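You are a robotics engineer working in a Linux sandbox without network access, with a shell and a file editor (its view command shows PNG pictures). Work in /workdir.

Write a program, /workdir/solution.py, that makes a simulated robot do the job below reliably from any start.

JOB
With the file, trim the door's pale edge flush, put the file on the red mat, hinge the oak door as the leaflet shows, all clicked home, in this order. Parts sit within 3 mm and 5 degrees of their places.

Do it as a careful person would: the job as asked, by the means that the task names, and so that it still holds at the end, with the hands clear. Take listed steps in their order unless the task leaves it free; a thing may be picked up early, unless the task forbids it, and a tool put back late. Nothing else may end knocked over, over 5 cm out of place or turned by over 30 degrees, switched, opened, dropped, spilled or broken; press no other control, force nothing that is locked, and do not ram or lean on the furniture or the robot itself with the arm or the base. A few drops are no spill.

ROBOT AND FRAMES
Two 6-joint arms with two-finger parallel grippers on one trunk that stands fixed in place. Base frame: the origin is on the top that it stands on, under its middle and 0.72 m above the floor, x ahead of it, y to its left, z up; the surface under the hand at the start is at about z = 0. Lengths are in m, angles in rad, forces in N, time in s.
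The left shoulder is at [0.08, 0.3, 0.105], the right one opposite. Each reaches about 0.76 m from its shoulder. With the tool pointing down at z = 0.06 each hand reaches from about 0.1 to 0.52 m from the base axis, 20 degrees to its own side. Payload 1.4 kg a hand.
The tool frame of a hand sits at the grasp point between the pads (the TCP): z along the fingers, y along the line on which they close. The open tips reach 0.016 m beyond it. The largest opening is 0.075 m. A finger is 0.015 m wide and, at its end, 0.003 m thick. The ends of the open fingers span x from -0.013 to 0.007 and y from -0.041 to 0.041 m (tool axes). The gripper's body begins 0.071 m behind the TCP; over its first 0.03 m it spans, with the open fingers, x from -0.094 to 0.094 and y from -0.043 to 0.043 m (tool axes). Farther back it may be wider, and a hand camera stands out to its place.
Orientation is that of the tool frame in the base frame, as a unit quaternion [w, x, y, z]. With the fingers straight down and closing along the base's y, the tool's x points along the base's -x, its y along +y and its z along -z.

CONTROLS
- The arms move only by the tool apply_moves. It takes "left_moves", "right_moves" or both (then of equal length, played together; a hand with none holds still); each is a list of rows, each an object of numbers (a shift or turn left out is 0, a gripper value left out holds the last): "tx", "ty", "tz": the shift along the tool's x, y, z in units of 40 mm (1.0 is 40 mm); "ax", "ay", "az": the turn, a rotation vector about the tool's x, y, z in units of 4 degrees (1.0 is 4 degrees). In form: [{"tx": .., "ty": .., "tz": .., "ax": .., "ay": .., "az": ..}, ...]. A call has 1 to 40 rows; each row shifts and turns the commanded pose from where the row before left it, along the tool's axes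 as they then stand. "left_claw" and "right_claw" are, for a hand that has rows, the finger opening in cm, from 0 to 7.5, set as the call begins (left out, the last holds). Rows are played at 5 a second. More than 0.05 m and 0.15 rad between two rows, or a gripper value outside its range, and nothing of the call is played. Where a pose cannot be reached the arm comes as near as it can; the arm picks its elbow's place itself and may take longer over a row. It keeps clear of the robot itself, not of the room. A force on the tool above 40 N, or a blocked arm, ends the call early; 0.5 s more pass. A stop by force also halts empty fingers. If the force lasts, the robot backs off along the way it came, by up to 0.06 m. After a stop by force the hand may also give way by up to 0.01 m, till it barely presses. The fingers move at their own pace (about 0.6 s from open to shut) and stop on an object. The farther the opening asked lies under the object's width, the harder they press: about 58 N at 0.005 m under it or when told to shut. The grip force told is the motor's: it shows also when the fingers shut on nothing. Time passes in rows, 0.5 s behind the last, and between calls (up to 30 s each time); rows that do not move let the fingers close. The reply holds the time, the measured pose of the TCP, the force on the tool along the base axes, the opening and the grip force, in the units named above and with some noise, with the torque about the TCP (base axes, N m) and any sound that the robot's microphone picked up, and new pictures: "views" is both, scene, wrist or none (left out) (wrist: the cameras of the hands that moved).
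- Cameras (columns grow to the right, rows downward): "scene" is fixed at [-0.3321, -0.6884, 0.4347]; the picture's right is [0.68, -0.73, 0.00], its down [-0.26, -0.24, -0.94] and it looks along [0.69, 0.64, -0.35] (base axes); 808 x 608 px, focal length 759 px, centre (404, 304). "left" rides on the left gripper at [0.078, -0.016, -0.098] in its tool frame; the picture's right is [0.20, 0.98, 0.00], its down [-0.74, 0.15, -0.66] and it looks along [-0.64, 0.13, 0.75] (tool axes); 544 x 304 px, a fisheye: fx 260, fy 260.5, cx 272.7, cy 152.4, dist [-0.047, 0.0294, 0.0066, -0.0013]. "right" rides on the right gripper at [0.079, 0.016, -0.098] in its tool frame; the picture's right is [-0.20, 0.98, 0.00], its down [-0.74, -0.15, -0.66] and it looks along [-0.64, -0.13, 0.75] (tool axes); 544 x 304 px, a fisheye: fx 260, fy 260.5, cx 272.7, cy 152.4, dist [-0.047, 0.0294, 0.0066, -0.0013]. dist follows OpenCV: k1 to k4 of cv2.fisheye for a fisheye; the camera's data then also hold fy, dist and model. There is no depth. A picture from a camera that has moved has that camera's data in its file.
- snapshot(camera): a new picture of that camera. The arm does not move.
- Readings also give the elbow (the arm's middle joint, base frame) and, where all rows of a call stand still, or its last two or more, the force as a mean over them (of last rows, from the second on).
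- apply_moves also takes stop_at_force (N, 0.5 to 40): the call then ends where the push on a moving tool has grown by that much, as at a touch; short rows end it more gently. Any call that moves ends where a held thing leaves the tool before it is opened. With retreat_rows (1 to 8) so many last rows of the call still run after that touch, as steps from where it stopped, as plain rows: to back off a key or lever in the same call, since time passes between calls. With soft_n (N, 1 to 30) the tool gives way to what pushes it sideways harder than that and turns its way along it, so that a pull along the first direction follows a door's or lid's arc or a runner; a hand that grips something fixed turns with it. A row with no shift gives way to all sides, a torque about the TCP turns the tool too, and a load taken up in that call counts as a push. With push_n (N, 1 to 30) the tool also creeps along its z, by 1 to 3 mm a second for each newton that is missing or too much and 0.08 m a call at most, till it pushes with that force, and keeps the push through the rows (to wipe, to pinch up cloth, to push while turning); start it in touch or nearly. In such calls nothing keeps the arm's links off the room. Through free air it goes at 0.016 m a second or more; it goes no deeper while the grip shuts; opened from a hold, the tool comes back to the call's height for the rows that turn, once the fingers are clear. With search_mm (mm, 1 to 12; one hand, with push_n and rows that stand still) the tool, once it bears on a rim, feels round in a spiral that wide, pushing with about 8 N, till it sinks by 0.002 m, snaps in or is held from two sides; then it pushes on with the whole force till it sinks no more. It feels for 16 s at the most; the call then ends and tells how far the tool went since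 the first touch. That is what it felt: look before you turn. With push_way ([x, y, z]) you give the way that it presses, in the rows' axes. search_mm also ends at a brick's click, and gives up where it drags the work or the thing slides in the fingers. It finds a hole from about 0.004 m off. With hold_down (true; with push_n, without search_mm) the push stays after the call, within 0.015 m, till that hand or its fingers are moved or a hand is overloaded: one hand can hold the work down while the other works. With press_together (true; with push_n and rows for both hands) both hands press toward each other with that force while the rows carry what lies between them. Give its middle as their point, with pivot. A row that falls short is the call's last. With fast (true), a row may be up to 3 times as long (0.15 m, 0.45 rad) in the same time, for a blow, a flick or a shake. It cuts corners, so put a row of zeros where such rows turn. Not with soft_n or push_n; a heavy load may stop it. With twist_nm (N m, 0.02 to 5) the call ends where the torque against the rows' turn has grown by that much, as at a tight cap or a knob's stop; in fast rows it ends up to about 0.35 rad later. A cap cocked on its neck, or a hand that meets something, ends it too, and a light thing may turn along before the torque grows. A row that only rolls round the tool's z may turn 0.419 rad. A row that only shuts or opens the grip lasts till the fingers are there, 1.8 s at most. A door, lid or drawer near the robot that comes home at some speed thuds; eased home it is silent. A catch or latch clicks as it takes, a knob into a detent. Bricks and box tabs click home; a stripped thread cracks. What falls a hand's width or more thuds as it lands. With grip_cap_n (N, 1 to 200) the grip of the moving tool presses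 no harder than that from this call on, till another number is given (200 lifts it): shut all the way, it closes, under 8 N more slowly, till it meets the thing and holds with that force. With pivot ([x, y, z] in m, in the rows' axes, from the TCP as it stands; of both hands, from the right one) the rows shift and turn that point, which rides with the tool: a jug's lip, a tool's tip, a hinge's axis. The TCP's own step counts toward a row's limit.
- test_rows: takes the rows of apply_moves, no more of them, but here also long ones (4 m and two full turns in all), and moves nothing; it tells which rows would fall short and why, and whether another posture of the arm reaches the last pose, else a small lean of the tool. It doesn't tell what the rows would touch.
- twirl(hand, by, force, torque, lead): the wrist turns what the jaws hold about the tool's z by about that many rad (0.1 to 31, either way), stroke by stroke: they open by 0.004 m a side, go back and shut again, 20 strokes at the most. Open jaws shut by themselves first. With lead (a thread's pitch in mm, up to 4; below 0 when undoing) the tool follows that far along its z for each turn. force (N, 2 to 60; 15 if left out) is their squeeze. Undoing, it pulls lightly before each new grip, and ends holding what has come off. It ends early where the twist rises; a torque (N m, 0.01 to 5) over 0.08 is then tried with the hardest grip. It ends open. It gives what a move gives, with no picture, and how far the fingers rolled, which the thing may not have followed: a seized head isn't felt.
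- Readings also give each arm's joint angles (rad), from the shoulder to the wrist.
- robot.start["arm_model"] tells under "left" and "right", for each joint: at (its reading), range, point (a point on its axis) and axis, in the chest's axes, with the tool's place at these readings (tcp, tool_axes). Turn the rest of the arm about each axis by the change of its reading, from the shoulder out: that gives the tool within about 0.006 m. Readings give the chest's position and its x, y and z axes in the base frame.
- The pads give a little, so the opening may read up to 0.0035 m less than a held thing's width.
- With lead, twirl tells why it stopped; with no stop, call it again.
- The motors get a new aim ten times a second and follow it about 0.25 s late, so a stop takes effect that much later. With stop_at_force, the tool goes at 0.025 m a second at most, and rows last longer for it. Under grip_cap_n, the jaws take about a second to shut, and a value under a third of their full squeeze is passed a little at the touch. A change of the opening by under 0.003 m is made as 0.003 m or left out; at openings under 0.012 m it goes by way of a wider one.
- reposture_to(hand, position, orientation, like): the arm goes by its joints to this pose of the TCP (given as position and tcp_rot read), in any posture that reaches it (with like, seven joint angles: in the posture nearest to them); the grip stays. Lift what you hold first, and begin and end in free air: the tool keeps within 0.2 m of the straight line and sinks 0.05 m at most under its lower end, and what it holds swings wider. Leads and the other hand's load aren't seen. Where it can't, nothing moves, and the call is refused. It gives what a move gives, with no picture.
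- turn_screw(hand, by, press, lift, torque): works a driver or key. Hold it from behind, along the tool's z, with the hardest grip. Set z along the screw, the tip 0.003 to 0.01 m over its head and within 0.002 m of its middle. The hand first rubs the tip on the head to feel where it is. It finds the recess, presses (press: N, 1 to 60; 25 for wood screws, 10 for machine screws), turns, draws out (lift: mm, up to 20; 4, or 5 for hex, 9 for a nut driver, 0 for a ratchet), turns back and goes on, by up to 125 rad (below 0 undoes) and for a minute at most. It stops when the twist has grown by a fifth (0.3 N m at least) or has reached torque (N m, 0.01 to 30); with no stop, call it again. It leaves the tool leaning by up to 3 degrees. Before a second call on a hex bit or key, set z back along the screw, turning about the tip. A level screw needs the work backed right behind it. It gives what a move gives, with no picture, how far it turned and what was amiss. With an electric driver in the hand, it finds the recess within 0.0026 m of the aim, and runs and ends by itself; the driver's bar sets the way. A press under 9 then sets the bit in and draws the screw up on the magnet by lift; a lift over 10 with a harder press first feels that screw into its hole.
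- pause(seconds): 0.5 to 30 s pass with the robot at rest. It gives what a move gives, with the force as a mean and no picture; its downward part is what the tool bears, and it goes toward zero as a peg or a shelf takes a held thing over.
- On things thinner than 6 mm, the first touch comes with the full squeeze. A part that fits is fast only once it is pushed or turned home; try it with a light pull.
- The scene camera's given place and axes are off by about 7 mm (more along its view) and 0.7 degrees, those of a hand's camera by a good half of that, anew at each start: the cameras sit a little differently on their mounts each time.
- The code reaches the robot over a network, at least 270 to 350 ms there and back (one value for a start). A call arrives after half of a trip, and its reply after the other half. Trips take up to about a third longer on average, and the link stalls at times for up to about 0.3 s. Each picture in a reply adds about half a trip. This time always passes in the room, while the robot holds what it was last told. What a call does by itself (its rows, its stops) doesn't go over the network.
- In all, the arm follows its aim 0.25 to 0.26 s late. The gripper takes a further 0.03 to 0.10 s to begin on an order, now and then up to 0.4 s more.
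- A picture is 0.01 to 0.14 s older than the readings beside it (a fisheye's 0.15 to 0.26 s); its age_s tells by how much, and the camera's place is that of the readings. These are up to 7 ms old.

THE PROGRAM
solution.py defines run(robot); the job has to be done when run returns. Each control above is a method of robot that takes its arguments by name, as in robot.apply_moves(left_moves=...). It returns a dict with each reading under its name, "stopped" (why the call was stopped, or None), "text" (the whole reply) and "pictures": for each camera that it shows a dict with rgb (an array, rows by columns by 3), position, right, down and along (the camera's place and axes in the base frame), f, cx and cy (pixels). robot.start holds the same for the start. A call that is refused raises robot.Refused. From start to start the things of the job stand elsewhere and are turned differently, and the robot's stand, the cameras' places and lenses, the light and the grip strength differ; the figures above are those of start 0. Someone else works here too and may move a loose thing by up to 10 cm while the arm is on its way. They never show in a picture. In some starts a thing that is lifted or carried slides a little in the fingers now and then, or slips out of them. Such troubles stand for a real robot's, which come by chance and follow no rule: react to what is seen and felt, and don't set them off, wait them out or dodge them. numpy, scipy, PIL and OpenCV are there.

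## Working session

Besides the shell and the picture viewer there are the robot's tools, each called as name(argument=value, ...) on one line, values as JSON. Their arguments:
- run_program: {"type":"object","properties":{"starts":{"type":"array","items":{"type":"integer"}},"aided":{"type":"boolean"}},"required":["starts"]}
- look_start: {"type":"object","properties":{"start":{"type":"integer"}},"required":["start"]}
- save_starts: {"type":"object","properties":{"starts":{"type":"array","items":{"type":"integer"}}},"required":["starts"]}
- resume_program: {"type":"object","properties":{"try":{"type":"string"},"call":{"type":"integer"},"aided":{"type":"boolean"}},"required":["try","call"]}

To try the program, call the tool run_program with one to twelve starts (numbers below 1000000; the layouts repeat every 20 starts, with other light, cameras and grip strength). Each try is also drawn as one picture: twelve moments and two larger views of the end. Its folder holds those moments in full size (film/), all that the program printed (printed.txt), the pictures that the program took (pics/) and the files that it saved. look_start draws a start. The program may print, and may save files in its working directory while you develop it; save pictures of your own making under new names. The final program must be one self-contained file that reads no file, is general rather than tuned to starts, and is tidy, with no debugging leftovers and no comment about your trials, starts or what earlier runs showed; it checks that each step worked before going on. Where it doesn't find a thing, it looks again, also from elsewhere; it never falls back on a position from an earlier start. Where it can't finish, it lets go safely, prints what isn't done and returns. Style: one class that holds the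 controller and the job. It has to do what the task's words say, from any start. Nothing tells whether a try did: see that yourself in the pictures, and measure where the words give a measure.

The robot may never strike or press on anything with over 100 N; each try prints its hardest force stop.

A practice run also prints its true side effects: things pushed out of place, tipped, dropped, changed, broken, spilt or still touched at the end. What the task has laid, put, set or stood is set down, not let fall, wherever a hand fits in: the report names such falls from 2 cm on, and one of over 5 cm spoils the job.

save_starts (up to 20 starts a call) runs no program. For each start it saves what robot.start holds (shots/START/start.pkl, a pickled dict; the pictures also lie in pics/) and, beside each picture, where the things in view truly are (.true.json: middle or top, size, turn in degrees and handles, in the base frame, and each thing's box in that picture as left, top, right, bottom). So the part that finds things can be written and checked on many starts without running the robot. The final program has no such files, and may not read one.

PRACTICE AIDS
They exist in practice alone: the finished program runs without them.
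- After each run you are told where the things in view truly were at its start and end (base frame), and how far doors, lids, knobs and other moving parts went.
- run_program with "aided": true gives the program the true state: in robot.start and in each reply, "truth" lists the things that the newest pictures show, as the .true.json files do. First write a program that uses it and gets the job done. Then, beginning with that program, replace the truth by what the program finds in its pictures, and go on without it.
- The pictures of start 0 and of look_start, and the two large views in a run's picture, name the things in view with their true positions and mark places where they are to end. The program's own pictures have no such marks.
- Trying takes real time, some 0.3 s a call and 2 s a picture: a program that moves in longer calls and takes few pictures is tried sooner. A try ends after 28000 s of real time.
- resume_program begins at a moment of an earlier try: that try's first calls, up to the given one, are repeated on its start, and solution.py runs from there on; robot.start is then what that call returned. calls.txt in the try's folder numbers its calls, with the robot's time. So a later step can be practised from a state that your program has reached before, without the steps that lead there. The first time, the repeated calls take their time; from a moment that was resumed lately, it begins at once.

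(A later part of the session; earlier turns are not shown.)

View /workdir/pics/a.png

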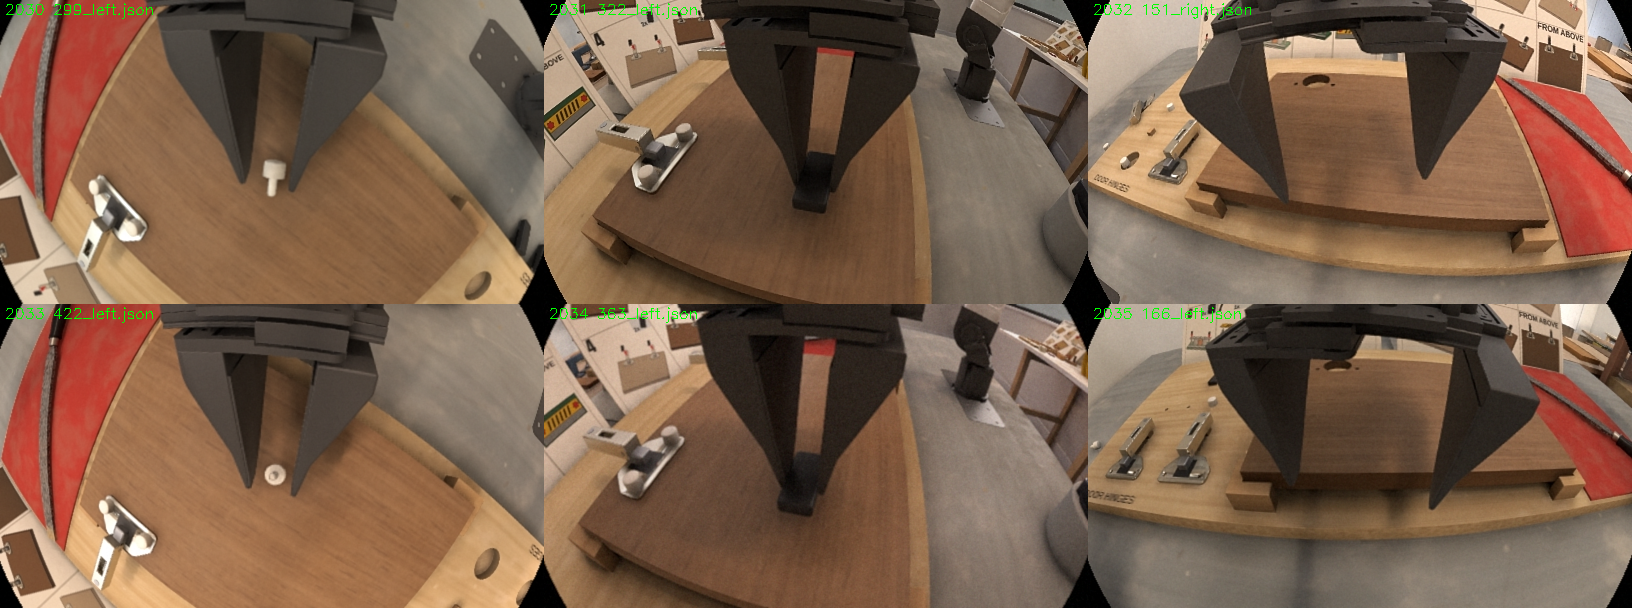

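View /workdir/runs/055_start2033/film.png

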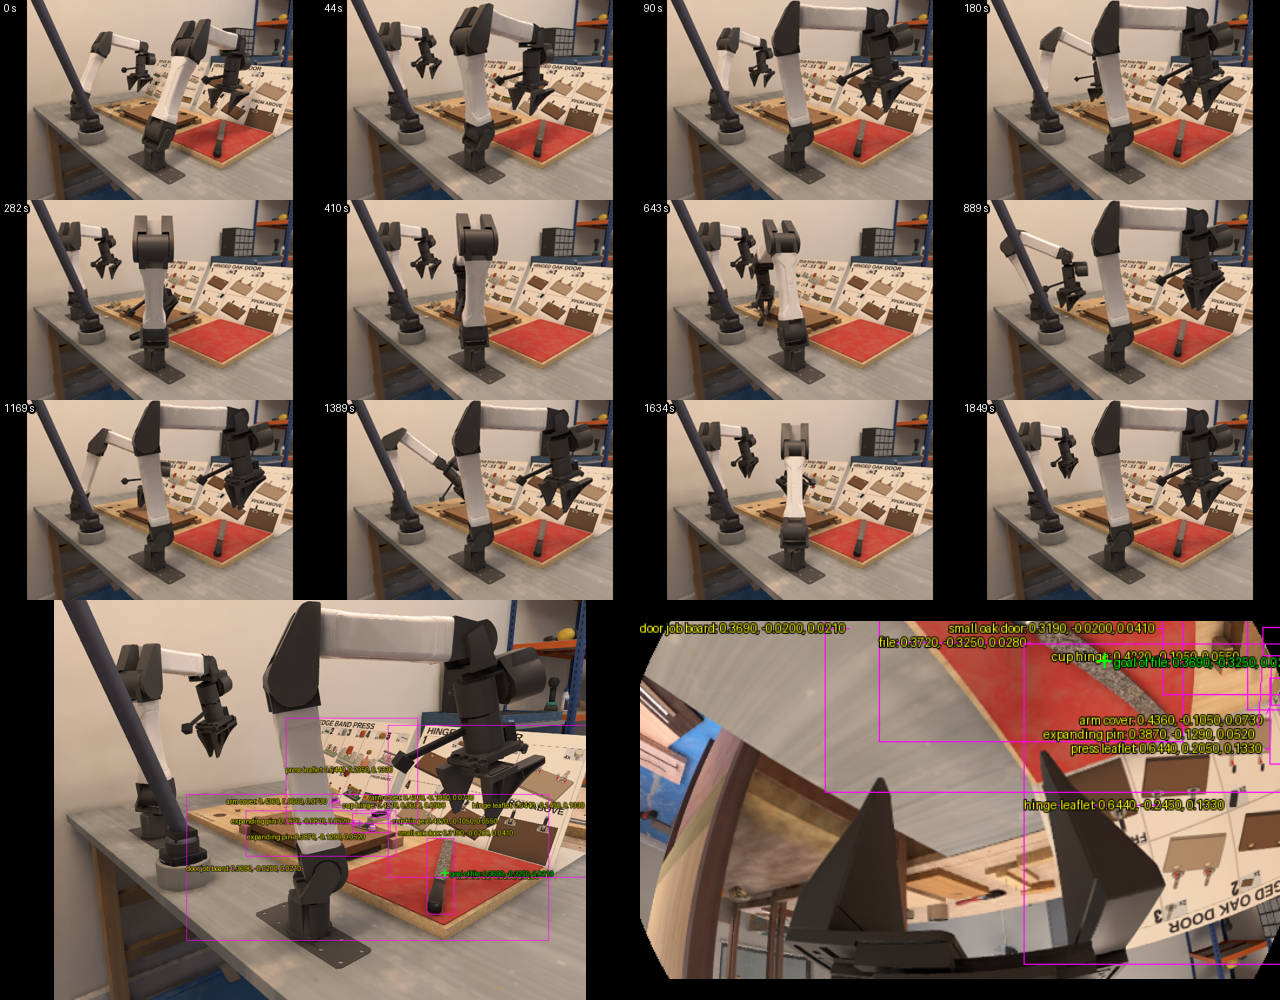

